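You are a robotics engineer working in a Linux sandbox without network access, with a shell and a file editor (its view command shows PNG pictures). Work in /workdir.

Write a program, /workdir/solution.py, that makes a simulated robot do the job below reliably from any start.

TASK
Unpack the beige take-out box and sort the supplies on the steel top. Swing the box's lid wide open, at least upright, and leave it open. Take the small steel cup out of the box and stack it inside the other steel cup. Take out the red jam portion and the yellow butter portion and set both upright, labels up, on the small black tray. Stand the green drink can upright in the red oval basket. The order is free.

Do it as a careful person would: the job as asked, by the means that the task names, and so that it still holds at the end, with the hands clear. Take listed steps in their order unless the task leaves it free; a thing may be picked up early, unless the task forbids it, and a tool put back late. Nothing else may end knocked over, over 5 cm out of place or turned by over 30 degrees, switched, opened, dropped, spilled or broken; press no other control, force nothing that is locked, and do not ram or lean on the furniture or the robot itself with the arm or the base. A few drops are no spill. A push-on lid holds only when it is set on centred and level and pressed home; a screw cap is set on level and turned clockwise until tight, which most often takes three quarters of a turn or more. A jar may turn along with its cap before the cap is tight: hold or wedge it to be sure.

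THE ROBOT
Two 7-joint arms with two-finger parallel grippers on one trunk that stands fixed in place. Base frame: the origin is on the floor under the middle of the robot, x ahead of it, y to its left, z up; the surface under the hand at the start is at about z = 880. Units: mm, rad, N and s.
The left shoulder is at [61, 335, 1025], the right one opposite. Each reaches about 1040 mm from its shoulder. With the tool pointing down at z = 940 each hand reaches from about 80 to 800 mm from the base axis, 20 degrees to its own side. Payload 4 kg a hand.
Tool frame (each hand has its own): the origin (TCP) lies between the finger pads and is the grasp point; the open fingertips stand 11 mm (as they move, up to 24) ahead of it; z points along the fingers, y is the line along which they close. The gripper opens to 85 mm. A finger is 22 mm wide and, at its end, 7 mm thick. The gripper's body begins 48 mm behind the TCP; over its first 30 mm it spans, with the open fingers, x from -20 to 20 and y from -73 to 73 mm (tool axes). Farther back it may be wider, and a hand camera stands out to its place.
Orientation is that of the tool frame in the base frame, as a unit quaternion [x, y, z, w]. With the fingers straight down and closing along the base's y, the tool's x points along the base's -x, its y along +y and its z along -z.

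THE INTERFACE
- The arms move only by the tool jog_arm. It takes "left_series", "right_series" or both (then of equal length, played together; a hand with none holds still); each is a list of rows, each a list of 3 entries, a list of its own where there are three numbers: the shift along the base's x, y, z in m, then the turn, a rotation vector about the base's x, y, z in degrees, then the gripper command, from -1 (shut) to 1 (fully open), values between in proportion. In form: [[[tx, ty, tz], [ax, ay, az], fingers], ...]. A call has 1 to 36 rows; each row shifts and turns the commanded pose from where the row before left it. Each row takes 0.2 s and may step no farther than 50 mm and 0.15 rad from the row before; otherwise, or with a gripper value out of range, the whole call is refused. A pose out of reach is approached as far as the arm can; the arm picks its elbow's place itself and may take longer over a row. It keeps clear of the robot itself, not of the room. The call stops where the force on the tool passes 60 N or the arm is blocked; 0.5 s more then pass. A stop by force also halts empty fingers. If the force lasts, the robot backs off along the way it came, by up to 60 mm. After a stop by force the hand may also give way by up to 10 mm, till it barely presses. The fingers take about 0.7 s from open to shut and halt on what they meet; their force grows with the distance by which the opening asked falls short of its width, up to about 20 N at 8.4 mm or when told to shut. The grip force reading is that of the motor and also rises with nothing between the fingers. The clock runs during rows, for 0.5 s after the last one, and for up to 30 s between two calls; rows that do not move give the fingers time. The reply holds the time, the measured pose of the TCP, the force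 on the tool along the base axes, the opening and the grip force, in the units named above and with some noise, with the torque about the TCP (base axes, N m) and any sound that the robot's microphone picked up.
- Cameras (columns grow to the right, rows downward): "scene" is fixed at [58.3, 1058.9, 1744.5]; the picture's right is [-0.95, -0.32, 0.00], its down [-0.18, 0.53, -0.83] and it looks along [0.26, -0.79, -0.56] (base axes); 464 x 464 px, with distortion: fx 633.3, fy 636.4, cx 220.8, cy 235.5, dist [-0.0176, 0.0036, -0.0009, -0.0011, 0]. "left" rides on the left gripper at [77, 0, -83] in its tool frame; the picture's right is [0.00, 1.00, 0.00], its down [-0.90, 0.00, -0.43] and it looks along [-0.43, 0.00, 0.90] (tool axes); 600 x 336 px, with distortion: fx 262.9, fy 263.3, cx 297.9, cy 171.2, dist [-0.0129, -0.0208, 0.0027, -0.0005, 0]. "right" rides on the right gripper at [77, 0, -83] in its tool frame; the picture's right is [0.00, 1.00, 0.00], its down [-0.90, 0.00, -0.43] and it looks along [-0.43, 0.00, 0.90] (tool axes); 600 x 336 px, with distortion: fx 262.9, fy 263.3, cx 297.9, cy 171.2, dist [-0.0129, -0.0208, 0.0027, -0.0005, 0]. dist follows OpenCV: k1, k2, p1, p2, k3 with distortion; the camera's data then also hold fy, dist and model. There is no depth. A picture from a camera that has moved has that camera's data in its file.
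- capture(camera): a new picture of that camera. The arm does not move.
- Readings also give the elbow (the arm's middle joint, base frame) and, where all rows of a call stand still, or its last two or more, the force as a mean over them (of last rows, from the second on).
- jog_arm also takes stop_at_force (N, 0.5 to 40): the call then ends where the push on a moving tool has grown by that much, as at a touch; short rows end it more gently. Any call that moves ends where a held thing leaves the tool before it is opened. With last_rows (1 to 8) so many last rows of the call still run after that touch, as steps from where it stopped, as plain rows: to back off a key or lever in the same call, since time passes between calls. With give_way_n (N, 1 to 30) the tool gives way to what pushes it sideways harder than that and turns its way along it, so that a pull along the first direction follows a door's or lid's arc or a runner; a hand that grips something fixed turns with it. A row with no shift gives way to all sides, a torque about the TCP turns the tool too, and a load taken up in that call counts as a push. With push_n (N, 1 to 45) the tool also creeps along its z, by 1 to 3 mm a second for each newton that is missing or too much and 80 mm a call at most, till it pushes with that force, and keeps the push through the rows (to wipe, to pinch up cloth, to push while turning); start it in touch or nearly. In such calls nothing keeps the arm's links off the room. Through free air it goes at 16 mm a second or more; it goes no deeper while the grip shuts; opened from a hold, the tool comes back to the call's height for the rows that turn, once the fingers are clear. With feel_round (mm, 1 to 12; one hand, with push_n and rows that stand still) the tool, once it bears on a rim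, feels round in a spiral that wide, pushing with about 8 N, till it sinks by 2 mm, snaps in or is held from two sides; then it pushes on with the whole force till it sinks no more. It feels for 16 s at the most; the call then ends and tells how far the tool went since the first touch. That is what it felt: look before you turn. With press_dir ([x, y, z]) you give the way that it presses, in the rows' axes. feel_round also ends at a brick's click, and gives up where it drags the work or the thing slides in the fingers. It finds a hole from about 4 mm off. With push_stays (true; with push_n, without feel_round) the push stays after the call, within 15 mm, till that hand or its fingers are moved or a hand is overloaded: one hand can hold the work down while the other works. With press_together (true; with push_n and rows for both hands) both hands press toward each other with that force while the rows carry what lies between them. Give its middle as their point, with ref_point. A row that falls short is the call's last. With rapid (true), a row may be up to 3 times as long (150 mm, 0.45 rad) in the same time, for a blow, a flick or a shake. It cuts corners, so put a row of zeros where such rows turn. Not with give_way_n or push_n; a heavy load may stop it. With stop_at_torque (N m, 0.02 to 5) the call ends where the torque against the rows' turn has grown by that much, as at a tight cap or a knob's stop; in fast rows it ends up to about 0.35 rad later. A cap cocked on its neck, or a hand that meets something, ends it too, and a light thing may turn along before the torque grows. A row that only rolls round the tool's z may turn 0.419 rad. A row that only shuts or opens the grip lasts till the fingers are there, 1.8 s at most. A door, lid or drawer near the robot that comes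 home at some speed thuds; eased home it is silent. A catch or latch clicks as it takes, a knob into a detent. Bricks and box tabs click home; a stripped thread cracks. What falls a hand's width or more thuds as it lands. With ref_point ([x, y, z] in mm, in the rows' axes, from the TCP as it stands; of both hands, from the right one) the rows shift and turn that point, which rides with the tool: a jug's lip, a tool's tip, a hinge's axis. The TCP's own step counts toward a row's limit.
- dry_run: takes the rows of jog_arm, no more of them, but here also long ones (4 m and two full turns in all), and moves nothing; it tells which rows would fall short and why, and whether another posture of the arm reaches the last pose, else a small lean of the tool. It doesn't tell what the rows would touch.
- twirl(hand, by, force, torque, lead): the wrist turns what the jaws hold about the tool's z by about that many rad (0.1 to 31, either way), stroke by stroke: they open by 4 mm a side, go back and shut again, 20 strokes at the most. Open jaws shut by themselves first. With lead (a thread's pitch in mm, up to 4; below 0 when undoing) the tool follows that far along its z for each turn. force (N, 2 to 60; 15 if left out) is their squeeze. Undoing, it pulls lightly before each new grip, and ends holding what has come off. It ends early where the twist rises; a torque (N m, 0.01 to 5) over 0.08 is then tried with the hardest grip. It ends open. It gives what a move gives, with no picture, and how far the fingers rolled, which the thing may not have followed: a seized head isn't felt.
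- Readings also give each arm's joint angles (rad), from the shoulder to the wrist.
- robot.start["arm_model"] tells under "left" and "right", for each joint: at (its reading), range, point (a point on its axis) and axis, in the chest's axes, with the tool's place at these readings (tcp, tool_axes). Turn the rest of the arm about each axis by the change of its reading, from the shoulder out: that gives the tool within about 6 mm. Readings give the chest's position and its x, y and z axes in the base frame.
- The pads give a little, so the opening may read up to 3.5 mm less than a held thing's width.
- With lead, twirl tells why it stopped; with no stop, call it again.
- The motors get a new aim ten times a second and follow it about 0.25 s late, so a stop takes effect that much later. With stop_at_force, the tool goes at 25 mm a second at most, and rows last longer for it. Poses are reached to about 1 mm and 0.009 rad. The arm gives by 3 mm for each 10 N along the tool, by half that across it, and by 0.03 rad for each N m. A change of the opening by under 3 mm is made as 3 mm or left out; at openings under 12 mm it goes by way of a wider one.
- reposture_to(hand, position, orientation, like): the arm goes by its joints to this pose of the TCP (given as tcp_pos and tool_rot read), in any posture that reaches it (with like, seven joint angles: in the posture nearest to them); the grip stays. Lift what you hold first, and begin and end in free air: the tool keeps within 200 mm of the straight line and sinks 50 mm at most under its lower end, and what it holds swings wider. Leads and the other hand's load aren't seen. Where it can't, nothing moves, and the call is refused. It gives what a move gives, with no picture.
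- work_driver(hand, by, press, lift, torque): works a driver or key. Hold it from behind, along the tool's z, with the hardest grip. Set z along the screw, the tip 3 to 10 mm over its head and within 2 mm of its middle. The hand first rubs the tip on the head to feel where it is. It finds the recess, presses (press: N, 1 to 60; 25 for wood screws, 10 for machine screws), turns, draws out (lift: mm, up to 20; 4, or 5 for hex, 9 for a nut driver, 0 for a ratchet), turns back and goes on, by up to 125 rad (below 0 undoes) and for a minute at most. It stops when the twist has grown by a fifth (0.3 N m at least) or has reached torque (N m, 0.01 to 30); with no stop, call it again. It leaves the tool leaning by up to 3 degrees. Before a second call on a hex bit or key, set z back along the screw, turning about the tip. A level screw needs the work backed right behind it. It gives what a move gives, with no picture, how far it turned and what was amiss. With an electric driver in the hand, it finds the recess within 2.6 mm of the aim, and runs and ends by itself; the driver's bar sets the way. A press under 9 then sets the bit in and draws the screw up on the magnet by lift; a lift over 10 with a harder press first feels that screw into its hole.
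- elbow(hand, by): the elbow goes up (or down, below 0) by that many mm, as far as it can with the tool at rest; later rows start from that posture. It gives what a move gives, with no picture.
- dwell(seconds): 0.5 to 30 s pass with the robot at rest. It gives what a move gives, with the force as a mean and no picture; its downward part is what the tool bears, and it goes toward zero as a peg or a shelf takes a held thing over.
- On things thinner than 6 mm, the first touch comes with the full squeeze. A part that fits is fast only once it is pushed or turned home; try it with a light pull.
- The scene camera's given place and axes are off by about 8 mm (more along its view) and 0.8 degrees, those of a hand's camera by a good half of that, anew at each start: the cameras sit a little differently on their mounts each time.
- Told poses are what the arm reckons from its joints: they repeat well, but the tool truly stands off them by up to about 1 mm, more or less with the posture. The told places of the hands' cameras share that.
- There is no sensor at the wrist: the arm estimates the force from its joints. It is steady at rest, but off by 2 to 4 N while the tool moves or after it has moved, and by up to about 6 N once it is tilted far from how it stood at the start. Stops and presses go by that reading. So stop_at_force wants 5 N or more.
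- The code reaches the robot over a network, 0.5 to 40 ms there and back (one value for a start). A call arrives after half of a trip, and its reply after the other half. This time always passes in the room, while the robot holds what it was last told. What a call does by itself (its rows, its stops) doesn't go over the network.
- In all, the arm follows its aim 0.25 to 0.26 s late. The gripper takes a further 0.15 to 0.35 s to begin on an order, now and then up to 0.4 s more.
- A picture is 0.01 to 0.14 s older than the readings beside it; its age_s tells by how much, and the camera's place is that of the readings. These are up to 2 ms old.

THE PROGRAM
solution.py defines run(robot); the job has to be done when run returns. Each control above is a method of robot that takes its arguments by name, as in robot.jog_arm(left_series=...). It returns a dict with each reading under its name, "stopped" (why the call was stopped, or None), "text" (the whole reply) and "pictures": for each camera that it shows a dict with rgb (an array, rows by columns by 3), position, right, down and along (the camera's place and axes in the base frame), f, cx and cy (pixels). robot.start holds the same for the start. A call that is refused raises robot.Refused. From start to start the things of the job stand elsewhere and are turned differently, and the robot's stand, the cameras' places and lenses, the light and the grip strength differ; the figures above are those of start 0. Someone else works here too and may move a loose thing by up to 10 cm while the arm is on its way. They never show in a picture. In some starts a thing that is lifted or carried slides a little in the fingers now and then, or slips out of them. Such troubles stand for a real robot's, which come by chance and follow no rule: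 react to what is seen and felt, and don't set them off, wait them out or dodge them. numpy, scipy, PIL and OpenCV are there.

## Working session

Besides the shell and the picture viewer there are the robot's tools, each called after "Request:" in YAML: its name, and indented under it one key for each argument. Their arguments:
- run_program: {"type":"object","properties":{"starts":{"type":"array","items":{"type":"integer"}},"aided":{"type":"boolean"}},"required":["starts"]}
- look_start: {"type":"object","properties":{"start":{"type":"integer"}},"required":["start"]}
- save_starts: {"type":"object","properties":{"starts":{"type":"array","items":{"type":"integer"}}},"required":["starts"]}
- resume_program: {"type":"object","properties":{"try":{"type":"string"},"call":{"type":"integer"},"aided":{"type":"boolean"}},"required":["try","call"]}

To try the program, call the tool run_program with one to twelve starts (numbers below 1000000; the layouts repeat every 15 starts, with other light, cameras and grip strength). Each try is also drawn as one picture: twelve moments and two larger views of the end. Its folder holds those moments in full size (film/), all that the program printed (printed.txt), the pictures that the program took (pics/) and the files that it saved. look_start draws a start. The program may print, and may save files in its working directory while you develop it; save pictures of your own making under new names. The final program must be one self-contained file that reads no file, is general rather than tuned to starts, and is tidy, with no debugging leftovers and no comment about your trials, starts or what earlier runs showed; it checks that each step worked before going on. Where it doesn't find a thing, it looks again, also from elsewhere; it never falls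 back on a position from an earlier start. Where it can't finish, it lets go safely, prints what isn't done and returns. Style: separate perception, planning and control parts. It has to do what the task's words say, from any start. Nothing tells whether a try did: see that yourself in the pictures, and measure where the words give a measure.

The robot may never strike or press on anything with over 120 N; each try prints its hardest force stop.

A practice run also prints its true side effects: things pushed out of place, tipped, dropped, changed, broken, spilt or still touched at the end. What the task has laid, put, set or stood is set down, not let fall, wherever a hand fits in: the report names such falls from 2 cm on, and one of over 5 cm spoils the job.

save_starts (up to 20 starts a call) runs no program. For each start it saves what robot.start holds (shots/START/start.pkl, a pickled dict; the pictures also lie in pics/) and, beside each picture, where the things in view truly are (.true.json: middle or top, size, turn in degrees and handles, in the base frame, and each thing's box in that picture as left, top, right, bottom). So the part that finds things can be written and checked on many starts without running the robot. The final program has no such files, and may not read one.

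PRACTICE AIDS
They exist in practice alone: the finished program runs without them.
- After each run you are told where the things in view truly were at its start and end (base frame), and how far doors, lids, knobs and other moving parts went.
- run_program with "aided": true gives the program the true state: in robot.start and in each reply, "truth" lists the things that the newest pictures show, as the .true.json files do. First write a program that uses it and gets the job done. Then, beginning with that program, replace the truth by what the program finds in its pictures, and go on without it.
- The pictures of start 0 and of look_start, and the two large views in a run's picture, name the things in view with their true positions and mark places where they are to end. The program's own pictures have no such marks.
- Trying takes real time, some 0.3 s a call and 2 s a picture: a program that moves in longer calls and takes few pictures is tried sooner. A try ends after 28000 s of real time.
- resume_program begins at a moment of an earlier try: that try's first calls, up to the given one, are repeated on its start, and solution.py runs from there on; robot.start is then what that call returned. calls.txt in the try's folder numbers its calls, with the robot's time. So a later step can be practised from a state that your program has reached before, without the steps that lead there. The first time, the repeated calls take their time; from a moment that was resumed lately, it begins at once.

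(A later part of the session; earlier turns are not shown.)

```bash
cd /workdir; cat dev/p3_plan.py
```

```text
# ======================================================================================
# Planning
# ======================================================================================
# A pose is [x, y, z, yaw, tilt]. At yaw 0 and tilt 0 the fingers point down and close along y;
# tilt swings them about their closing line, away from the camera's side. Yaw is not wrapped,
# so that a straight line between two poses never runs the wrist through its stop.

FAR_ENOUGH = 30.0             # more room than this counts as this much
GRIP_SHIFTS = ((0, 0), (0, 7), (5, 7), (-5, 7), (8, 10), (-8, 10))    # aside and shallower, for tight spots
SIDE_LIMIT = 450.0            # the hands keep off the furniture to the left and right


def make_pose(position, yaw, tilt):
    return np.array([*position, yaw, tilt], float)


def tool_axes(poses):
    """The tool's axes, as columns, for one pose or many."""
    poses = np.asarray(poses)
    yaw, tilt = np.radians(poses[..., 3]), np.radians(poses[..., 4])
    cy, sy, ct, st = np.cos(yaw), np.sin(yaw), np.cos(tilt), np.sin(tilt)
    x = np.stack([-cy * ct, -sy * ct, -st], -1)
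    y = np.stack([-sy, cy, 0 * yaw], -1)
    z = np.stack([cy * st, sy * st, -ct], -1)
    return np.stack([x, y, z], -1)


def shifted(poses, shift):
    poses = np.array(poses, float)
    poses[..., :3] += shift
    return poses


def backed(poses, distance):
    return shifted(poses, -distance * tool_axes(poses)[..., 2])


def in_hand(thing, position, axes):
    """The thing in the tool's frame, centred between the fingers."""
    axis = unit(thing.axis @ axes * [1, 0, 1])
    middle = (thing.middle - position) @ axes * [1, 0, 1]
    return Thing(thing.name, middle - ROUND[thing.name].height / 2 * axis, axis=axis)


def carried(held, position, axes):
    """A held thing in the base frame."""
    return Thing(held.name, position + axes @ held.foot, axis=axes @ held.axis)


def sample_way(way, step, turn):
    """Poses along a list of poses, at most step mm and turn degrees apart, without the first."""
    out = []
    for a, b in zip(way[:-1], way[1:]):
        count = max(np.linalg.norm((b - a)[:3]) / step, np.linalg.norm((b - a)[3:]) / turn, 1.0)
        out.append(np.linspace(a, b, int(np.ceil(count)) + 1)[1:])
    return np.concatenate(out)


def hand_points(opening, held=None, closing_to=None):
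    """Points on the hand, on what it holds and on the way its fingers close, in the tool frame."""
    inner, tip = opening / 2, tip_depth(opening)
    finger = np.concatenate([
        block_points((-11, 11), ((closing_to or opening) / 2, inner + 7.3), (tip - 37, tip), (3.2, 3.2, 9.5)),
        block_points((-7, 7), (inner + 10.5, inner + 10.5), (tip - 9, tip - 9), 3.5),
        block_points((-7, 7), (inner + 10.5, inner + 14), (tip - 44, tip - 14), (3.5, 3.5, 10)),
        block_points((-19, 19), (inner, min(inner + 32, 73)), (tip - 58, tip - 44), 13),
        block_points((-20, 20), (0, 73), (-90, -50), 25)])
    body = [circle_points(48, z, 10) for z in range(-85, -330, -40)]
    cameras = [block_points((45, 105), (-25, 25), (-120, -72), 25), block_points((40, 100), (-48, 48), (-195, -145), 32)]
    load = [] if held is None else [round_points(held)]
    return np.unique(np.concatenate([finger, finger * [1, -1, 1], *body, *cameras, *load]), axis=0)


def prism_distance(across, along):
    return np.hypot(np.maximum(across, 0), np.maximum(along, 0)) + np.minimum(np.maximum(across, along), 0)


def vessel_distance(outline, z, wall, height):
    """Distance to an open vessel, from the distance to its outline and the height over its foot."""
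    return np.minimum(prism_distance(np.abs(outline + wall / 2) - wall / 2, z - height), prism_distance(outline, z - FLOOR))


def lid_distance(box, points):
    p = (box.to_local(points) - HINGE) @ lid_axes(box.lid)
    shell = prism_distance(outline_distance(p[..., :2] - [BOX_HALF[0], 0], BOX_HALF, BOX_CORNER),
                           np.abs(p[..., 2] - LID_DEPTH / 2) - LID_DEPTH / 2)
    tab = prism_distance(outline_distance(p[..., :2] - [LID_TAB - 10, 0], np.array([10.0, 22.0]), 1.0),
                         np.abs(p[..., 2] - 2) - 2)
    return np.minimum(shell, tab)


def thing_distance(thing, points, with_lid=True):
    """Signed distance from points to a thing."""
    if thing.name in ROUND:
        shape = ROUND[thing.name]
        offset = points - thing.foot
        z = offset @ thing.axis
        radius = np.sqrt(np.maximum((offset ** 2).sum(-1) - z ** 2, 0))
        wall = np.maximum(shape.radius(z), np.interp(z, *zip(shape.profile[0], shape.profile[-1])))
        return prism_distance(radius - wall, np.abs(z - shape.height / 2) - shape.height / 2)
    p = thing.to_local(points)
    xy, z = p[..., :2], p[..., 2]
    if thing.name == "tray":
        return vessel_distance(outline_distance(xy, TRAY_HALF, TRAY_CORNER), z, TRAY_WALL, TRAY_HEIGHT)
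    if thing.name == "basket":
        half = BASKET_FOOT_HALF + ramp(z, 0, BASKET_HEIGHT)[..., None] * (BASKET_HALF - BASKET_FOOT_HALF)
        return vessel_distance(0.75 * oval_distance(xy, half), z, 3.0, BASKET_HEIGHT)
    base = vessel_distance(outline_distance(xy, BOX_HALF, BOX_CORNER), z, BOX_WALL, BOX_HEIGHT)
    return np.minimum(base, lid_distance(thing, points)) if with_lid else base


def bounds(thing):
    """The low and high corners of a block that holds the thing."""
    if thing.name in ROUND:
        points = round_points(thing, 8)
    else:
        points = rim_points(thing.name)
        if thing.name == "box":
            lid = block_points((0, LID_TAB), (-BOX_HALF[1], BOX_HALF[1]), (0, LID_DEPTH), 999)
            points = np.vstack([points, lid @ lid_axes(thing.lid).T + HINGE])
        points = thing.to_base(np.vstack([points, np.zeros(3)]))
    return points.min(0), points.max(0)


def clearance(poses, points, things, with_lid=True):
    """For each pose, the least distance from the tool-frame points to the top and the things."""
    poses = np.atleast_2d(poses)
    placed = points @ np.swapaxes(tool_axes(poses), 1, 2) + poses[:, None, :3]
    aside = np.maximum(SIDE_LIMIT - np.abs(placed[..., 1]), placed[..., 2] - (TOP_Z + 250))
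    least = np.minimum(np.minimum(placed[..., 2] - TOP_Z, aside).min(1), FAR_ENOUGH)
    owner, placed = np.repeat(np.arange(len(poses)), len(points)), placed.reshape(-1, 3)
    for thing in things:
        low, high = bounds(thing)
        near = np.flatnonzero(placed[:, 2] < high[2] + FAR_ENOUGH)
        near = near[((placed[near] > low - FAR_ENOUGH) & (placed[near] < high + FAR_ENOUGH)).all(1)]
        np.minimum.at(least, owner[near], thing_distance(thing, placed[near], with_lid))
    return least


class Reach:
    """Tells which poses an arm takes with ease, with its elbow up."""

    def __init__(self, start, hand):
        model = start["arm_model"][hand]
        joints = np.array(model["point"])
        self.hand, self.side = hand, SIDE[hand]
        self.shoulder = joints[1] + start["chest position"]
        self.upper = np.linalg.norm(joints[3] - joints[1])
        self.fore = np.linalg.norm(joints[5] - joints[3])
        self.tool = np.linalg.norm(model["tcp"] - joints[5])
        self.wrist_bend = np.degrees(model["range"][5][1])
        self.yaws = self.side * np.arange(-30.0, 271.0, 10.0)
        self.refused = []

    def margin(self, poses):
        """How far each pose is from the arm's limits, in mm or degrees; below 0 it is out."""
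        poses = np.atleast_2d(poses)
        axes = tool_axes(poses)
        span = poses[:, :3] - self.tool * axes[:, :, 2] - self.shoulder
        length = np.linalg.norm(span, axis=1)
        out = unit(span)
        over = unit(UP - out * out[:, 2:])
        inward = (self.upper ** 2 - self.fore ** 2 + length ** 2) / (2 * length)
        elbow = out * inward[:, None] + over * np.sqrt(np.maximum(self.upper ** 2 - inward ** 2, 0))[:, None]
        forearm = unit(span - elbow)
        bend = np.degrees(np.arccos(np.clip((forearm * axes[:, :, 2]).sum(1), -1, 1)))
        hinge = np.cross(forearm, axes[:, :, 2])
        roll = np.degrees(np.arctan2(-(hinge * axes[:, :, 0]).sum(1), (hinge * axes[:, :, 1]).sum(1)))
        rough = poses[:, 3] - np.degrees(np.arctan2(span[:, 1], span[:, 0]))
        roll = self.side * (rough + (roll - rough + 180) % 360 - 180)
        unlike = [np.linalg.norm((poses - pose) / [4, 4, 4, 1.5, 0.7], axis=1) - 10 for pose in self.refused]
        return np.min([self.upper + self.fore - 14 - length, length - 280, self.wrist_bend - 4 - bend, bend - 15,
                       roll - 10, 330 - roll, *unlike], axis=0)


@dataclass
class Transfer:
    """One thing taken from one place to another by one hand."""
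    hand: str
    opening: float
    grasp: np.ndarray
    release: np.ndarray
    cost: float


def shortfall(value, wanted):
    return np.maximum(wanted - value, 0)


def stand_off(name, gap):
    """How far back from its hold the hand is when the fingertips are this gap short of the thing."""
    return ROUND[name].grip_below_top + ROUND[name].grip_overlap + gap


def pose_costs(reach, name, poses, opening, obstacles):
    """How awkward it is to get to each of these holds with open fingers, and to rise from it."""
    stages = [poses, backed(poses, 14.0), backed(poses, stand_off(name, 40.0)), shifted(poses, 55 * UP)]
    margin = np.min([reach.margin(stage) for stage in stages + [backed(poses, stand_off(name, 70.0))]], axis=0)
    cost, points = np.full(len(poses), np.inf), hand_points(opening, closing_to=ROUND[name].width)
    room = np.where(margin > 0, FAR_ENOUGH, 0.0)
    for stage in stages:
        ok = room > 0.6
        if ok.any():
            room[ok] = np.minimum(room[ok], clearance(stage[ok], points, obstacles))
    cost[room > 0.6] = (1.5 * shortfall(room, 7) ** 2 + 0.3 * shortfall(room, 25))[room > 0.6]
    gap = (opening - ROUND[name].width) / 2
    return cost + 0.5 * shortfall(margin, 20) + 1.5 * shortfall(gap, 8) ** 2 + 0.3 * shortfall(gap, 9)


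def grasp_poses(reach, thing, aside, shallower):
    """Poses that hold the thing, with the pads off its middle by aside and less deep by shallower."""
    shape = ROUND[thing.name]
    yaws = np.union1d(reach.yaws, reach.yaws + 5) if aside else reach.yaws
    poses = grid([0], [0], [0], yaws, np.arange(-40.0, 41.0, 5.0))
    offset = [-aside, 0, tip_depth(shape.width) - shape.grip_overlap + shallower]
    return shifted(poses, thing.along(shape.height - shape.grip_below_top) - tool_axes(poses) @ offset)


def release_poses(reach, held, goal):
    """Poses in which the held thing stands upright on the goal."""
    poses = grid([0], [0], [0], reach.yaws, [np.degrees(np.arctan2(-held.axis[0], -held.axis[2]))])
    return shifted(poses, goal - tool_axes(poses) @ held.foot)


def plan_release(reach, held, goal, obstacles, yaw):
    """The easiest way to set the held thing on the goal, as (cost, pose, opening); it prefers this yaw."""
    poses, plans = release_poses(reach, held, goal), []
    for opening in ROUND[held.name].openings:
        cost = pose_costs(reach, held.name, poses, opening, obstacles) + 0.05 * np.abs(poses[:, 3] - yaw)
        plans.append((cost.min(), poses[cost.argmin()], opening))
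        if cost.min() < 25:
            break
    return min(plans, key=lambda plan: plan[0])


def plan_transfer(reaches, thing, goal, pick_obstacles, place_obstacles, current=None):
    """The easiest way to take the thing to the goal, or None. It prefers the current plan."""
    shape, best = ROUND[thing.name], None
    for (aside, shallower), opening in itertools.product(GRIP_SHIFTS, shape.openings):
        shallower = min(shallower, shape.grip_overlap - 7)
        least = 0.8 * aside ** 2 + 3 * shallower
        for reach in reaches.values():
            if best and best.cost < least + 12 + 1.5 * shortfall((opening - shape.width) / 2, 8) ** 2:
                continue
            poses = grasp_poses(reach, thing, aside, shallower)
            yaw, tilt = poses[:, 3:].T
            costs = (pose_costs(reach, thing.name, poses, opening, pick_obstacles) + least + 0.4 * np.abs(tilt)
                     + 0.01 * tilt ** 2 + 0.02 * np.abs(yaw) + 0.02 * (400 - reach.side * (thing.foot[1] + goal[1])))
            if current and current.hand == reach.hand:
                change = np.abs(poses[:, 3:] - current.grasp[3:]) @ [0.05, 0.2]
                costs += np.minimum(change, 6) + 4 * (change > 0) + 3 * (opening != current.opening)
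            elif current:
                costs += 25
            for each in np.unique(tilt):
                index = np.where(tilt == each, costs, np.inf).argmin()
                if tilt[index] != each or costs[index] >= (best.cost if best else np.inf):
                    continue
                held = in_hand(thing, poses[index, :3], tool_axes(poses[index]))
                cost, release, _ = plan_release(reach, held, goal, place_obstacles, yaw[index])
                if costs[index] + cost < (best.cost if best else np.inf):
                    best = Transfer(reach.hand, opening, poses[index], release, costs[index] + cost)
    return best


def tray_spot(tray, occupants):
    """A place for a portion on the tray, off the rim and off what is there."""
    spots = grid(np.arange(-50.0, 51.0, 5.0), np.arange(-20.0, 21.0, 5.0), [FLOOR])
    costs = np.abs(np.abs(spots[:, 0]) - 30) + 2 * np.abs(spots[:, 1])
    spots = tray.to_base(spots)
    for thing in occupants:
        costs = costs + 5 * shortfall(thing_distance(thing, spots + PORTION.height * UP), 40)
    return spots[(costs - 0.01 * spots[:, 0]).argmin()]


def rest_pose(hand):
    return make_pose((330.0, SIDE[hand] * 310.0, 1180.0), SIDE[hand] * 30.0, 0.0)


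def plan_route(reach, start, end, points, obstacles, margin):
    """The lowest way from start to end that keeps the margin while it crosses, or None."""
    def at(pose, z):
        return make_pose((pose[0], pose[1], max(z, pose[2])), *pose[3:])

    def drawn_in(pose, distance):
        return shifted(pose, distance * unit((reach.shoulder - pose[:3]) * [1, 1, 0]))

    best, best_score = None, -np.inf
    low, high = sorted([start[2], end[2]])
    for z in np.unique([*(low + np.array([0, 8, 16, 24, 32, 40, 50, 60, 75, 90, 130, 170, 220])), high, high + 60]):
        a, b = at(start, z), at(end, z)
        middles = [[], [drawn_in((a + b) / 2, 80)]] + [[drawn_in(a, d), drawn_in(b, d)] for d in (100, 180, 260)]
        for middle in middles:
            way = [start, a, *middle, b, end]
            spare = reach.margin(sample_way(way, 30.0, 10.0)).min() + 6
            if 5 * spare < best_score:
                continue
            crossing = sample_way([a, a, *middle, b], 8.0, 5.0)
            score = min(clearance(crossing, points, obstacles).min() - margin, 0) + 5 * min(spare, 0)
            if score == 0:
                return way[1:]
            if score > best_score:
                best, best_score = way[1:], score
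    return best if best_score > 3 - margin else None


def peek_pose(pose, target):
    """The pose, shifted on the level till the camera's picture just begins at the target's edge."""
    axes = tool_axes(pose)
    rim = (target.to_base(rim_points(target.name)) - pose[:3]) @ axes - CAMERA_PLACE
    level = unit(axes[:, 0] * [1, 1, 0])
    x, z = level @ axes[:, 0], level @ axes[:, 2]
    slope = np.tan(np.radians(2.0))
    return shifted(pose, np.clip(((rim[:, 0] - slope * rim[:, 2]) / (x - slope * z)).max(), -70, 50) * level)


def plan_viewpoints(reaches, point, distance, obstacles, hand_in_use):
    """Hands and poses that show the point from about this distance, the easiest first."""
    plans = []
    for reach in reaches.values():
        poses = grid([0], [0], [0], reach.yaws[::2], np.arange(-10.0, 41.0, 10.0))
        poses = shifted(poses, point - tool_axes(poses) @ (CAMERA_PLACE + distance * unit(np.array([-0.3, 0, 1]))))
        margin, room = reach.margin(poses), clearance(poses, hand_points(FULL_OPENING), obstacles)
        costs = (0.05 * np.abs(poses[:, 3]) + 0.3 * np.abs(poses[:, 4]) + shortfall(margin, 20) + shortfall(room, 30)
                 - 0.03 * reach.side * point[1] - 6 * (reach.hand == hand_in_use))
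        plans += [(cost, reach.hand, pose) for cost, pose, ok in zip(costs, poses, (margin > 0) & (room > 15)) if ok]
    return [plan[1:] for plan in sorted(plans, key=lambda plan: plan[0])]


def lid_way(box, turn, tilt):
    """Poses that slip the shut fingers under the lid's front edge, push it back and draw away."""
    yaw = box.yaw + turn
    axes = tool_axes(make_pose(np.zeros(3), yaw, tilt))
    corner = tip_depth(0.0) * axes[:, 2] - 11.0 * axes[:, 0]

    def pose(angle, out, deep):
        return make_pose(box.to_base(HINGE + lid_axes(angle) @ [out, 0, deep]) - corner, yaw, tilt)

    def on_arc(angle):
        return pose(angle, np.interp(angle, [40, 55, 70, 85], [135, 125, 110, 100]),
                    np.interp(angle, [40, 55, 70, 85], [-5, 5, 20, 24]))

    if box.lid < 50:
        entry = [pose(box.lid, 215, 0), pose(box.lid, 185, -22), pose(box.lid, 135, -22)]
    else:
        entry = [backed(on_arc(box.lid - 22), 50), on_arc(box.lid - 22)]
    arc = [on_arc(angle) for angle in np.linspace(min(box.lid + 12, LID_GOAL), LID_GOAL, 10)]
    return entry + arc + [shifted(backed(arc[-1], 70), about_z(box.yaw) @ [-50.0, 0, 0])]


def plan_lid(reaches, box, obstacles, hand_in_use=None):
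    """The easiest hand and way to open the lid, or None."""
    plans = []
    for reach in reaches.values():
        for turn, tilt in grid([0, -10, 10, -20, 20], [50, 45, 55, 40]):
            way = lid_way(box, turn, tilt)
            spare = reach.margin(np.array(way)).min()
            room = clearance(np.array(way), hand_points(0.0), obstacles, with_lid=False).min()
            if spare > 0 and room > 2:
                cost = (abs(turn) + abs(tilt - 50) + shortfall(spare, 20) + 2 * shortfall(room, 15)
                        - 0.02 * reach.side * box.foot[1] - 10 * (reach.hand == hand_in_use))
                plans.append((cost, reach.hand, way))
    return min(plans, key=lambda plan: plan[0])[1:] if plans else None
```

```bash
cd /workdir; cat dev/p5_job.py
```

```text
# ======================================================================================
# The job
# ======================================================================================

STEPS = {"can": "the can does not stand in the basket",
         "lid": "the lid is not wide open",
         "butter": "the butter does not stand on the tray",
         "jam": "the jam does not stand on the tray",
         "cup": "the cup is not stacked in the other cup"}
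DESTINATION = {"can": "basket", "butter": "tray", "jam": "tray", "cup": "other cup"}
CONTENTS = ("butter", "jam", "cup")
SURVEY_POSES = ((530, 140, 1160, 0, 10), (430, 120, 1180, 20, -10), (560, 230, 1110, 30, 20), (480, 0, 1130, 0, 20),
                (400, 220, 1100, 80, 0), (640, 100, 1110, 0, 20))    # of the left hand; the right one's are mirrored
MOVED_AT_MOST = 120.0
OPEN_ENOUGH = 100.0
AWKWARD = 60.0


class Trouble(Exception):
    """A step went wrong; the job makes the hand safe and tries again."""


class Job:
    def __init__(self, robot):
        self.arms, self.scene = Arms(robot), Scene(robot)
        self.things = self.scene.things
        self.reaches = {hand: Reach(robot.start, hand) for hand in HANDS}
        self.hand = None
        self.held = None
        self.done = set()

    # ---- moving and looking --------------------------------------------------------------

    def use(self, hand):
        """Makes this the working hand and takes the other one out of its way."""
        for other in HANDS:
            if other != hand and not self.arms.is_at(other, rest_pose(other), 15):
                self.hand = other
                self.travel(rest_pose(other))
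        self.hand = hand

    def travel(self, pose, margin=20.0):
        """Takes the working hand, and what it holds, to the pose."""
        hand, reach = self.hand, self.reaches[self.hand]
        points = hand_points(self.arms.width(hand), self.held)
        obstacles = self.scene.others(self.held.name) if self.held else self.scene.others()
        start = self.arms.pose(hand)
        if np.abs(pose - start).max() < 60:
            margin = min(margin, *(clearance([start, pose], points, obstacles) - 1))
        way = [pose]
        if margin < 3 or clearance(sample_way([start, pose], 5.0, 4.0), points, obstacles).min() < margin \
                or reach.margin(sample_way([start, pose], 30.0, 10.0)).min() < -6:
            way = plan_route(reach, start, pose, points, obstacles, max(margin, 8.0))
        if way is None:
            reach.refused.append(pose)
            raise Trouble("there is no free way for the hand")
        self.follow(way, step=22.0 if self.held else 35.0, turn=5.0 if self.held else 7.0)
        if not self.arms.is_at(hand, pose, 5):
            reach.refused.append(pose)
            raise Trouble("the arm fell short of its aim")

    def follow(self, way, **options):
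        stopped = self.arms.move(self.hand, way, **options)
        self.check_hold()
        if stopped:
            raise Trouble(stopped)

    def feel_way(self, pose, step, force):
        """Goes slowly to the pose; tells whether the hand met something first."""
        stopped = self.arms.move(self.hand, [pose], step=step, stop_at_force=force)
        self.check_hold()
        return stopped is not None

    def look(self):
        readings = self.arms.settle()
        self.check_hold()
        return self.scene.capture(self.hand, readings)

    def look_at(self, point, distance, choice=0):
        plans = plan_viewpoints(self.reaches, point, distance, self.scene.others(), self.hand)
        if not plans:
            raise Trouble("no hand gets to a place to look from")
        hand, pose = plans[min(choice, len(plans) - 1)]
        self.use(hand)
        self.arms.set_fingers(hand, FULL_OPENING)
        self.travel(pose)
        return self.look()

    def survey(self, names, views=()):
        """Looks over the top from more and more places, till these things are found."""
        views, missing = list(views), list(names)
        for first in range(0, len(SURVEY_POSES), 2):
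            for hand in HANDS:
                self.use(hand)
                self.arms.set_fingers(hand, FULL_OPENING)
                for pose in SURVEY_POSES[first:first + 2]:
                    self.travel(np.array(pose, float) * [1, SIDE[hand], 1, SIDE[hand], 1])
                    views.append(self.look())
            missing = [name for name in missing if not self.scene.find(name, views)]
            if not missing:
                break
        return not missing

    def locate(self, name):
        """Finds a thing afresh: about its last place, from several sides, then anywhere."""
        if name in self.things or name in CONTENTS:
            point, views = self.things.get(name, self.things.get("box")).middle, []
            for distance, choice in ((240.0, 0), (300.0, 12)):
                views.append(self.look_at(point, distance, choice))
                if self.scene.find(name, views, 170.0):
                    return
        self.things.pop(name, None)
        if not self.survey([name]):
            raise Trouble(f"the {name} is nowhere to be seen")

    def follow_up(self, view, name, *neighbours):
        """Finds the thing near its last place and tells how far it has moved, or None if it isn't there."""
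        before = self.things[name]
        for other in neighbours:
            if other != name and other in self.things and self.scene.in_view(other, view, 0.3 if other == "box" else 0.6):
                self.scene.find(other, [view], 30.0)
        if not self.scene.find(name, [view], MOVED_AT_MOST):
            return None
        return np.linalg.norm(self.things[name].foot - before.foot)

    # ---- the lid -------------------------------------------------------------------------

    def open_lid(self):
        if "box" not in self.things:
            self.locate("box")
        hand, close = None, False
        for _ in range(8):
            plan = plan_lid(self.reaches, self.things["box"], self.scene.others(), hand)
            if plan is None:
                raise Trouble("no hand gets at the lid")
            hand, way = plan
            self.use(hand)
            self.arms.set_fingers(hand, 0.0 if close else FULL_OPENING)
            self.travel(way[0] if close else shifted(way[0], [-10, 0, 40]), 15.0)
            moved = self.follow_up(self.look(), "box")
            if moved is None:
                self.locate("box")
            if close and moved is not None and moved < 6:
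                break
            close = moved is not None and moved < 10
        else:
            raise Trouble("the box does not stay in its place")
        self.follow(way[1:], step=12.0)
        self.things["box"].lid = LID_GOAL
        self.check_lid()

    def check_lid(self):
        """Looks into the open box, and notes what is in it."""
        box = self.things["box"]
        for distance, choice in ((260.0, 0), (300.0, 8)):
            view = self.look_at(box.middle, distance, choice)
            if self.scene.find("box", [view], 60.0, lids=np.arange(10.0, 126.0, 10.0)):
                break
        else:
            self.locate("box")
        if self.things["box"].lid < OPEN_ENOUGH:
            raise Trouble(STEPS["lid"])
        for name in CONTENTS:
            if name not in self.things:
                self.scene.find(name, [view], 130.0)

    # ---- taking a thing to its place -------------------------------------------------------

    def goal(self, name):
        """Where the thing's foot is to be, and what the hand has to keep off there."""
        destination = self.things[DESTINATION[name]]
        if name == "cup":
            return destination.foot + NESTED * UP, self.scene.others(name, destination.name)
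        if name == "can":
            return destination.foot + FLOOR * UP, self.scene.others(name)
        others = self.scene.others(name)
        return tray_spot(destination, [thing for thing in others if thing.name in ROUND]), others

    def transfer(self, name, cost_limit):
        for needed in (DESTINATION[name], name):
            if needed not in self.things or needed in self.scene.doubtful:
                self.locate(needed)
        plan = self.approach(name, cost_limit)
        self.take(name, plan)
        opening = self.deliver(name, plan.release[3])
        self.let_go(opening)
        self.check_placed(name, self.look())

    def approach(self, name, cost_limit):
        """Brings the open fingers ever nearer to the thing, and plans anew after every look."""
        gaps, stage, plan = (70.0, 32.0, 12.0), 0, None
        for _ in range(14):
            goal, around_goal = self.goal(name)
            last, plan = plan, plan_transfer(self.reaches, self.things[name], goal, self.scene.others(name), around_goal, plan)
            if plan is None or plan.cost > cost_limit:
                raise Trouble(f"there is too little room round the {name}")
            if last and (plan.hand, plan.opening, *plan.grasp[3:]) != (last.hand, last.opening, *last.grasp[3:]):
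                stage = min(stage, 1 if plan.hand == last.hand else 0)
            if stage == len(gaps):
                return plan
            self.use(plan.hand)
            if stage == 0:
                self.arms.set_fingers(plan.hand, FULL_OPENING)
            self.travel(backed(plan.grasp, stand_off(name, gaps[stage])), 20.0 if stage == 0 else 8.0)
            if stage > 0:
                self.arms.set_fingers(plan.hand, plan.opening)
            moved = self.follow_up(self.look(), name, "box", *CONTENTS)
            if moved is None:
                self.back_off()
                self.locate(name)
                stage = 0
            elif moved < (8.0, 4.0, 2.5)[stage]:
                stage += 1
            else:
                stage = min(stage, 1)
        raise Trouble(f"the {name} does not stay in its place")

    def take(self, name, plan):
        hand, thing = plan.hand, self.things[name]
        self.follow([backed(plan.grasp, stand_off(name, 8.0))])
        if self.feel_way(plan.grasp, 4.0, 7.0):
            self.reaches[hand].refused.append(plan.grasp)
            raise Trouble(f"a finger met something beside the {name}")
        frame = self.arms.frame(hand)
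        self.scene.doubtful.add(name)
        if not -5.5 < self.arms.set_fingers(hand, 0.0) - ROUND[name].width < 2.5:
            self.arms.set_fingers(hand, plan.opening)
            raise Trouble(f"the fingers did not close on the {name}")
        self.held = in_hand(thing, *frame)

    def check_hold(self):
        if self.held and self.arms.width(self.hand) < 0.6 * 2 * ROUND[self.held.name].profile[0][1]:
            name = self.held.name
            self.things[name], self.held = self.scene.dropped(carried(self.held, *self.arms.frame(self.hand))), None
            raise Trouble(f"the {name} slipped out of the fingers")

    def measure_hold(self, view):
        """Sees how the thing sits in the fingers now; gives the view without what it hides."""
        score, thing = refine_round(carried(self.held, *view.tool), [view], shift=4.0, lean=5.0)
        if score > GOOD_SCORE[thing.name]:
            self.held = in_hand(thing, *view.tool)
        return view.behind(carried(self.held, *view.tool))

    def plan_release(self, name, yaw):
        goal, obstacles = self.goal(name)
        cost, release, opening = plan_release(self.reaches[self.hand], self.held, goal, obstacles, yaw)
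        if not np.isfinite(cost):
            raise Trouble(f"there is no room to set the {name} down")
        return release, opening

    def peek(self, release, destination, rise):
        """Goes to where the camera sees the destination past the held thing."""
        points, obstacles = hand_points(self.arms.width(self.hand), self.held), self.scene.others(self.held.name)
        poses = [peek_pose(shifted(release, (rise + more) * UP), destination) for more in range(0, 60, 6)]
        poses = np.array(poses + [shifted(release, rise * UP)])
        ok = (clearance(poses, points, obstacles) > 10) & (self.reaches[self.hand].margin(poses) > 0)
        self.travel(poses[ok.argmax() if ok.any() else -1], 11.0)

    def deliver(self, name, yaw):
        """Carries the held thing over its goal and lowers it till it stands; gives the opening to let go with."""
        destination, over_goal, rise = DESTINATION[name], False, 32.0
        for _ in range(10):
            release, opening = self.plan_release(name, yaw)
            yaw = release[3]
            if over_goal:
                self.travel(shifted(release, 28 * UP), 8.0)
            else:
                self.peek(release, self.things[destination], rise)
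            moved = self.follow_up(self.measure_hold(self.look()), destination, *(LABEL.keys() & self.done - {name}))
            if moved is None and not over_goal:
                rise += 60
                if rise > 160:
                    self.scene.doubtful.add(destination)
                    raise Trouble(f"the {destination} is not where it was")
            elif over_goal and moved is not None and moved < 4:
                release, opening = self.plan_release(name, yaw)
                if self.set_down(release):
                    return opening
                over_goal = False
            else:
                over_goal, rise = moved is not None and moved < 8, 32.0
        raise Trouble(f"the {name} could not be set down")

    def set_down(self, release):
        """Lowers the held thing; tells whether it was borne at the height of its goal."""
        self.follow([shifted(release, 24 * UP)], step=10.0)
        for _ in range(2):
            touched = self.feel_way(shifted(release, -7 * UP), 2.0, 6.0)
            height = self.arms.pose(self.hand)[2] - release[2]
            if height < 7:
                break
        if touched and height < 7:
            return True
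        self.follow([shifted(release, 32 * UP)], step=10.0)
        return False

    def let_go(self, opening):
        name = self.held.name
        self.things[name], self.held = carried(self.held, *self.arms.frame(self.hand)), None
        self.arms.set_fingers(self.hand, opening)
        self.follow([backed(self.arms.pose(self.hand), stand_off(name, 60.0))], step=15.0)

    def check_placed(self, name, view):
        """Makes sure from the view that the thing stands upright in its destination."""
        self.scene.doubtful.add(name)
        if name == "cup":
            placed = self.scene.find_stack(view)
        else:
            destination = DESTINATION[name]
            placed = (self.scene.find(name, [view], 40.0) and self.scene.find(destination, [view.behind(self.things[name])], 40.0)
                      and floor_margin(self.things[destination], self.things[name].foot) > ROUND[name].profile[0][1])
        if not placed:
            self.scene.doubtful.update([name, DESTINATION[name]])
            raise Trouble(STEPS[name])

    # ---- the whole ---------------------------------------------------------------------------

    def back_off(self):
        """Draws the working hand back from whatever it is near."""
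        pose = self.arms.pose(self.hand)
        room = clearance(pose, hand_points(self.arms.width(self.hand)), self.scene.others())[0]
        if room < FAR_ENOUGH:
            self.arms.move(self.hand, [backed(pose, 60.0)], step=15.0)

    def put_back(self):
        """Sets the held thing down where it was taken, or else where it is."""
        name = self.held.name
        try:
            origin = self.things[name].foot
            cost, release, _ = plan_release(self.reaches[self.hand], self.held, origin, self.scene.others(name),
                                            self.arms.pose(self.hand)[3])
            if np.isfinite(cost):
                self.travel(shifted(release, 50 * UP), 11.0)
        except Trouble:
            if not self.held:
                return
        pose = self.arms.pose(self.hand)
        drop = round_points(carried(self.held, *self.arms.frame(self.hand)))[:, 2].min() - TOP_Z + 6
        self.feel_way(shifted(pose, -drop * UP), 3.0, 6.0)
        self.let_go(min(ROUND[name].width + 8, FULL_OPENING))

    def make_safe(self):
        try:
            if self.held:
                self.put_back()
            elif self.hand:
                self.back_off()
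        except Trouble as trouble:
            print(trouble)

    def attempt(self, action, *arguments):
        try:
            action(*arguments)
            return True
        except (Trouble, self.arms.robot.Refused) as trouble:
            print(trouble)
            self.make_safe()
            return False

    def do_step(self, step, cost_limit):
        if step == "lid":
            self.open_lid()
        else:
            self.transfer(step, cost_limit)

    def inspect(self, step):
        if step == "lid":
            self.check_lid()
        else:
            self.check_placed(step, self.look_at(self.things[step].middle, 230.0))

    def run(self):
        self.attempt(self.survey, ("box", "basket", "can", "tray", "other cup"), self.scene.start_views())
        for turn in range(7):
            for step in STEPS:
                if step in self.done or (step in CONTENTS and "lid" not in self.done):
                    continue
                for _ in range(3 if step == "can" and turn == 0 else 1):
                    if self.attempt(self.do_step, step, AWKWARD if turn == 0 and step in CONTENTS else np.inf):
                        self.done.add(step)
                        break
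            if len(self.done) == len(STEPS):
                self.done = {step for step in reversed(STEPS) if self.attempt(self.inspect, step)}
                if len(self.done) == len(STEPS):
                    break
        self.attempt(self.use, None)
        return [failure for step, failure in STEPS.items() if step not in self.done]


def run(robot):
    undone = Job(robot).run()
    print("Not done: " + "; ".join(undone) + "." if undone else "All done.")
```

```bash
cd /workdir/runs; head -120 006_start25/trace.txt | cut -c1-220
```

```text
  t 2.8 right 6 [330, -310, 1180, -30, 0] F [-0.7, -0.2, 0.8] w 85.2  
  t 4.6 left 6 [530, 140, 1160, 0, 10] F [-1.1, 1.1, 0.4] w 85.2  
 look 1 left survey
  t 7.4 left 5 [429, 120, 1180, 20, -10] F [-0.6, 0.4, 0.9] w 85.2  
 look 2 left survey
  t 10.7 left 7 [329, 311, 1180, 30, 0] F [0.2, -0.4, 1.2] w 85.2  
  t 13.6 right 8 [529, -142, 1160, 0, 10] F [-0.4, 0.5, -0.5] w 85.2  
 look 3 right survey
  t 17.2 right 5 [431, -120, 1180, -20, -10] F [-1.8, -1.0, 0.8] w 85.2  
 look 4 right survey
    find box ok 0.91 [537.0, -1.0, 880.0] 0 24 err [-1.4, -1.1] tilt 0 lid -0.3
    find basket ok 1.0 [346.0, -190.0, 880.0] 0 0 err [-1.9, -0.3] tilt 0
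    find can ok 0.93 [684.0, -127.0, 880.0] 0 0 err [-2.4, -1.1, 0.0] tilt 0
    find tray ok 1.16 [331.0, 121.0, 880.0] -75 0 err [-2.8, -1.8] tilt 0
    find other cup ok 0.78 [515.0, 231.0, 880.0] 0 0 err [-2.7, -1.3, 0.5] tilt 0
STEP can 14
    plan ('right', 85.0, [684.0, -127.0, 974.0, -10.0, 10.0], [346.0, -190.0, 978.0, -10.0, 10.0], 7)
  t 33.9 right 8 [664, -124, 1089, -10, 10] F [0.0, -0.9, 1.3] w 85.2  
 look 5 right transfer/approach
    find can ok 1.02 [686.0, -126.0, 880.0] 0 0 err [-0.3, -0.1, 0.0] tilt 0
    plan ('right', 85.0, [686.0, -126.0, 974.0, -10.0, 10.0], [346.0, -190.0, 978.0, -10.0, 10.0], 7)
  t 36.3 right 2 [672, -124, 1050, -10, 10] F [1.2, -0.4, 1.7] w 85.2  
 look 6 right transfer/approach
    find can ok 1.04 [694.0, -40.0, 880.0] 0 0 err [-0.8, 0.9, 0.0] tilt 0
    plan ('right', 85.0, [694.0, -40.0, 974.0, -0.0, 15.0], [346.0, -190.0, 978.0, -0.0, 15.0], 18)
  t 39.0 right 3 [674, -40, 1048, 0, 15] F [-0.2, -0.5, 0.6] w 85.2  
 look 7 right transfer/approach
    find box NO 0.38 [537.0, -0.0, 880.0] 0 25 err [-1.2, -0.3] tilt 0 lid 0.4
    find can ok 1.02 [694.0, -41.0, 880.0] 0 0 err [-0.5, 0.3, 0.0] tilt 0
    plan ('right', 85.0, [694.0, -41.0, 974.0, -0.0, 15.0], [346.0, -190.0, 978.0, -0.0, 15.0], 12)
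  t 42.1 right 1 [680, -39, 1030, 0, 15] F [0.6, -1.1, 0.0] w 85.2  
 look 8 right transfer/approach
    find box NO 0.37 [537.0, -1.0, 880.0] 0 26 err [-1.4, -0.6] tilt 0 lid 1.7
    find can ok 1.06 [695.0, -41.0, 880.0] 0 0 err [-0.5, 0.2, 0.0] tilt 0
    plan ('right', 85.0, [694.0, -41.0, 974.0, -0.0, 15.0], [346.0, -190.0, 978.0, -0.0, 15.0], 12)
  t 45.3 right 1 [680, -42, 1024, 0, 15] F [-0.2, -0.5, 0.7] w 85.2  
  t 48.4 right 13 [695, -40, 976, 0, 15] F [0.0, -0.6, 1.4] w 85.2  
  t 50.3 right 1 [695, -40, 975, 0, 15] F [0.4, -1.0, 0.5] w 64.8  
!! there is no free way for the hand
  t 52.1 right 4 [695, -40, 1025, 0, 15] F [1.0, 0.4, -3.8] w 64.8  
  t 56.7 right 19 [695, -41, 976, 0, 15] F [0.0, -1.5, -1.6] w 64.8 STOP stopped in row 19 (right hand): the force on the tool changed by as mu 
  t 57.9 right 1 [695, -41, 976, 0, 15] F [0.3, -1.8, 0.1] w 74.8  
  t 59.8 right 7 [667, -40, 1077, 0, 15] F [0.2, 0.4, -0.2] w 74.4  
STEP can 17
  t 61.0 right 1 [667, -41, 1077, 0, 15] F [0.5, 0.8, -0.1] w 85.2  
  t 62.1 right 2 [652, -34, 1082, -10, 20] F [0.7, 0.4, 1.7] w 85.2  
 look 9 right transfer/locate/look_at
    find can ok 1.02 [694.0, -41.0, 880.0] 0 0 err [-0.6, -0.3, 0.0] tilt 0
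    plan ('right', 85.0, [694.0, -41.0, 974.0, -130.0, -15.0], [346.0, -190.0, 978.0, -130.0, -15.0], 14)
  t 68.2 right 20 [676, -65, 1085, -130, -15] F [-0.5, -1.1, 0.6] w 85.2  
 look 10 right transfer/approach
    find box ok 0.64 [537.0, 0.0, 880.0] 0 24 err [-0.8, 0.2] tilt 0 lid -1.0
    find can ok 0.65 [695.0, -41.0, 880.0] 0 0 err [-0.2, 0.2, 0.0] tilt 0
    plan ('right', 85.0, [695.0, -41.0, 974.0, -130.0, -15.0], [346.0, -190.0, 978.0, -130.0, -15.0], 14)
  t 70.7 right 2 [682, -56, 1048, -130, -15] F [-0.6, -0.9, 1.8] w 85.2  
 look 11 right transfer/approach
    find box ok 0.58 [537.0, 1.0, 880.0] 0 23 err [-1.5, 0.7] tilt 0 lid -1.8
    find can ok 0.7 [695.0, -41.0, 880.0] 0 0 err [-0.1, 0.4, 0.0] tilt 0
    plan ('right', 85.0, [695.0, -41.0, 974.0, -130.0, -15.0], [346.0, -190.0, 978.0, -130.0, -15.0], 14)
  t 72.9 right 1 [684, -52, 1030, -130, -15] F [-0.2, -1.7, 1.3] w 85.2  
 look 12 right transfer/approach
    find box ok 0.49 [536.0, 1.0, 880.0] 0 23 err [-1.7, 0.5] tilt 0 lid -1.8
    find can ok 0.65 [695.0, -41.0, 880.0] 0 0 err [-0.5, 0.0, 0.0] tilt 0
    plan ('right', 85.0, [694.0, -41.0, 974.0, -130.0, -15.0], [346.0, -190.0, 978.0, -130.0, -15.0], 14)
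  t 75.4 right 1 [686, -52, 1026, -130, -15] F [-0.5, -1.1, -0.1] w 85.2  
  t 78.7 right 14 [694, -40, 976, -130, -15] F [-1.0, -0.3, 2.2] w 85.2  
  t 80.6 right 1 [694, -41, 975, -130, -15] F [-0.7, -0.8, 0.9] w 64.8  
!! there is no free way for the hand
  t 82.5 right 4 [695, -40, 1025, -130, -15] F [0.1, -0.5, -3.0] w 64.8  
  t 87.1 right 19 [695, -40, 975, -130, -15] F [-0.7, -0.9, -0.7] w 64.8 STOP stopped in row 19 (right hand): the force on the tool changed by as mu 
  t 88.3 right 1 [695, -40, 976, -130, -15] F [-0.4, -0.9, 0.9] w 74.4  
  t 90.2 right 7 [677, -61, 1076, -130, -15] F [0.0, -1.2, 1.0] w 74.4  
STEP can 19
  t 91.4 right 1 [678, -61, 1076, -130, -14] F [-0.6, -0.9, 0.1] w 85.2  
  t 95.9 right 20 [653, -32, 1083, -10, 20] F [-0.1, -0.5, 1.7] w 85.2  
 look 13 right transfer/locate/look_at
    find can ok 1.02 [694.0, -41.0, 880.0] 0 0 err [-0.7, -0.3, 0.0] tilt 0
    plan ('right', 85.0, [694.0, -41.0, 974.0, -0.0, 15.0], [346.0, -190.0, 978.0, -40.0, 15.0], 15)
  t 98.4 right 2 [664, -41, 1085, 0, 15] F [2.1, 0.7, 0.7] w 85.2  
 look 14 right transfer/approach
    find box NO 0.39 [537.0, 0.0, 880.0] 0 24 err [-0.9, 0.3] tilt 0 lid -1.0
    find can ok 0.99 [694.0, -41.0, 880.0] 0 0 err [-0.6, 0.1, 0.0] tilt 0
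    plan ('right', 85.0, [694.0, -41.0, 974.0, -0.0, 15.0], [346.0, -190.0, 978.0, -40.0, 15.0], 15)
  t 101.2 right 2 [674, -41, 1049, 0, 15] F [0.4, 0.6, 1.8] w 85.2  
 look 15 right transfer/approach
    find box NO 0.36 [536.0, 0.0, 880.0] 1 27 err [-1.5, 0.1] tilt 0 lid 2.0
    find can ok 1.02 [695.0, -41.0, 880.0] 0 0 err [-0.3, 0.2, 0.0] tilt 0
    plan ('right', 85.0, [695.0, -41.0, 974.0, -0.0, 15.0], [346.0, -190.0, 978.0, -40.0, 15.0], 15)
  t 103.7 right 1 [680, -40, 1030, 0, 15] F [0.1, -0.4, 1.7] w 85.2  
 look 16 right transfer/approach
    find box NO 0.38 [537.0, 0.0, 880.0] 0 27 err [-1.4, 0.1] tilt 0 lid 2.0
    find can ok 1.06 [695.0, -41.0, 880.0] 0 0 err [-0.4, 0.2, 0.0] tilt 0
    plan ('right', 85.0, [695.0, -41.0, 974.0, -0.0, 15.0], [346.0, -190.0, 978.0, -40.0, 15.0], 15)
  t 106.2 right 1 [681, -41, 1025, 0, 15] F [0.4, -0.2, 0.9] w 85.2  
  t 109.5 right 14 [694, -41, 974, 0, 15] F [0.8, 0.4, 0.6] w 85.2  
  t 111.2 right 1 [695, -41, 975, 0, 15] F [0.8, 0.0, 0.3] w 64.8  
!! there is no free way for the hand
  t 113.1 right 4 [694, -41, 1024, 0, 15] F [0.9, -0.3, -2.7] w 64.8  
  t 117.7 right 19 [694, -41, 975, 0, 15] F [-0.7, -0.3, -0.7] w 64.8 STOP stopped in row 19 (right hand): the force on the tool changed by as mu 
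  t 118.9 right 1 [694, -41, 975, 0, 15] F [-0.1, 0.0, 1.3] w 74.8  
  t 120.8 right 7 [667, -41, 1076, 0, 15] F [0.8, -0.2, 0.3] w 74.8  
STEP lid 23
  t 124.3 right 13 [331, -310, 1181, -30, 0] F [0.0, 0.5, 1.1] w 74.8  
  t 127.6 left 10 [378, 2, 1051, 0, 50] F [0.7, 0.6, 1.0] w 85.2  
 look 17 left open_lid
    find box ok 0.76 [536.0, -2.0, 880.0] 0 25 err [-2.0, -1.6] tilt 0 lid 0.1
  t 131.7 left 1 [377, 1, 1051, 0, 50] F [0.1, -0.1, 0.9] w 0.0  
  t 132.7 left 2 [391, -1, 1016, 0, 50] F [0.2, -0.1, 2.8] w 0.0  
 look 18 left open_lid
    find box ok 0.69 [535.0, -2.0, 880.0] 0 25 err [-3.1, -2.4] tilt 0 lid -0.0
  t 141.8 left 36 [626, -3, 1018, 0, 50] F [1.8, 0.4, 1.8] w 0.0  
  t 143.9 left 8 [542, -1, 1056, -1, 50] F [0.8, -0.5, 2.4] w 0.0  
  t 145.7 left 1 [542, -1, 1055, -1, 50] F [0.8, -0.5, 2.4] w 85.2  
  t 147.8 left 8 [537, -3, 1066, 10, 0] F [-0.6, 1.0, 0.8] w 85.2  
 look 19 left open_lid/check_lid/look_at
    find box ok 0.79 [534.0, 19.0, 880.0] -10 116 err [-1.4, -2.4] tilt 0 lid 0.3
    find butter ok 0.91 [544.0, 85.0, 884.0] 0 0 err [-1.8, -1.2, -0.1] tilt 0
    find jam ok 0.86 [522.0, -46.0, 884.0] 0 0 err [-2.3, -1.7, -0.1] tilt 0
    find cup ok 0.79 [533.0, 19.0, 884.0] 0 0 err [-2.3, -2.1, 0.5] tilt 0
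STEP butter 25
```

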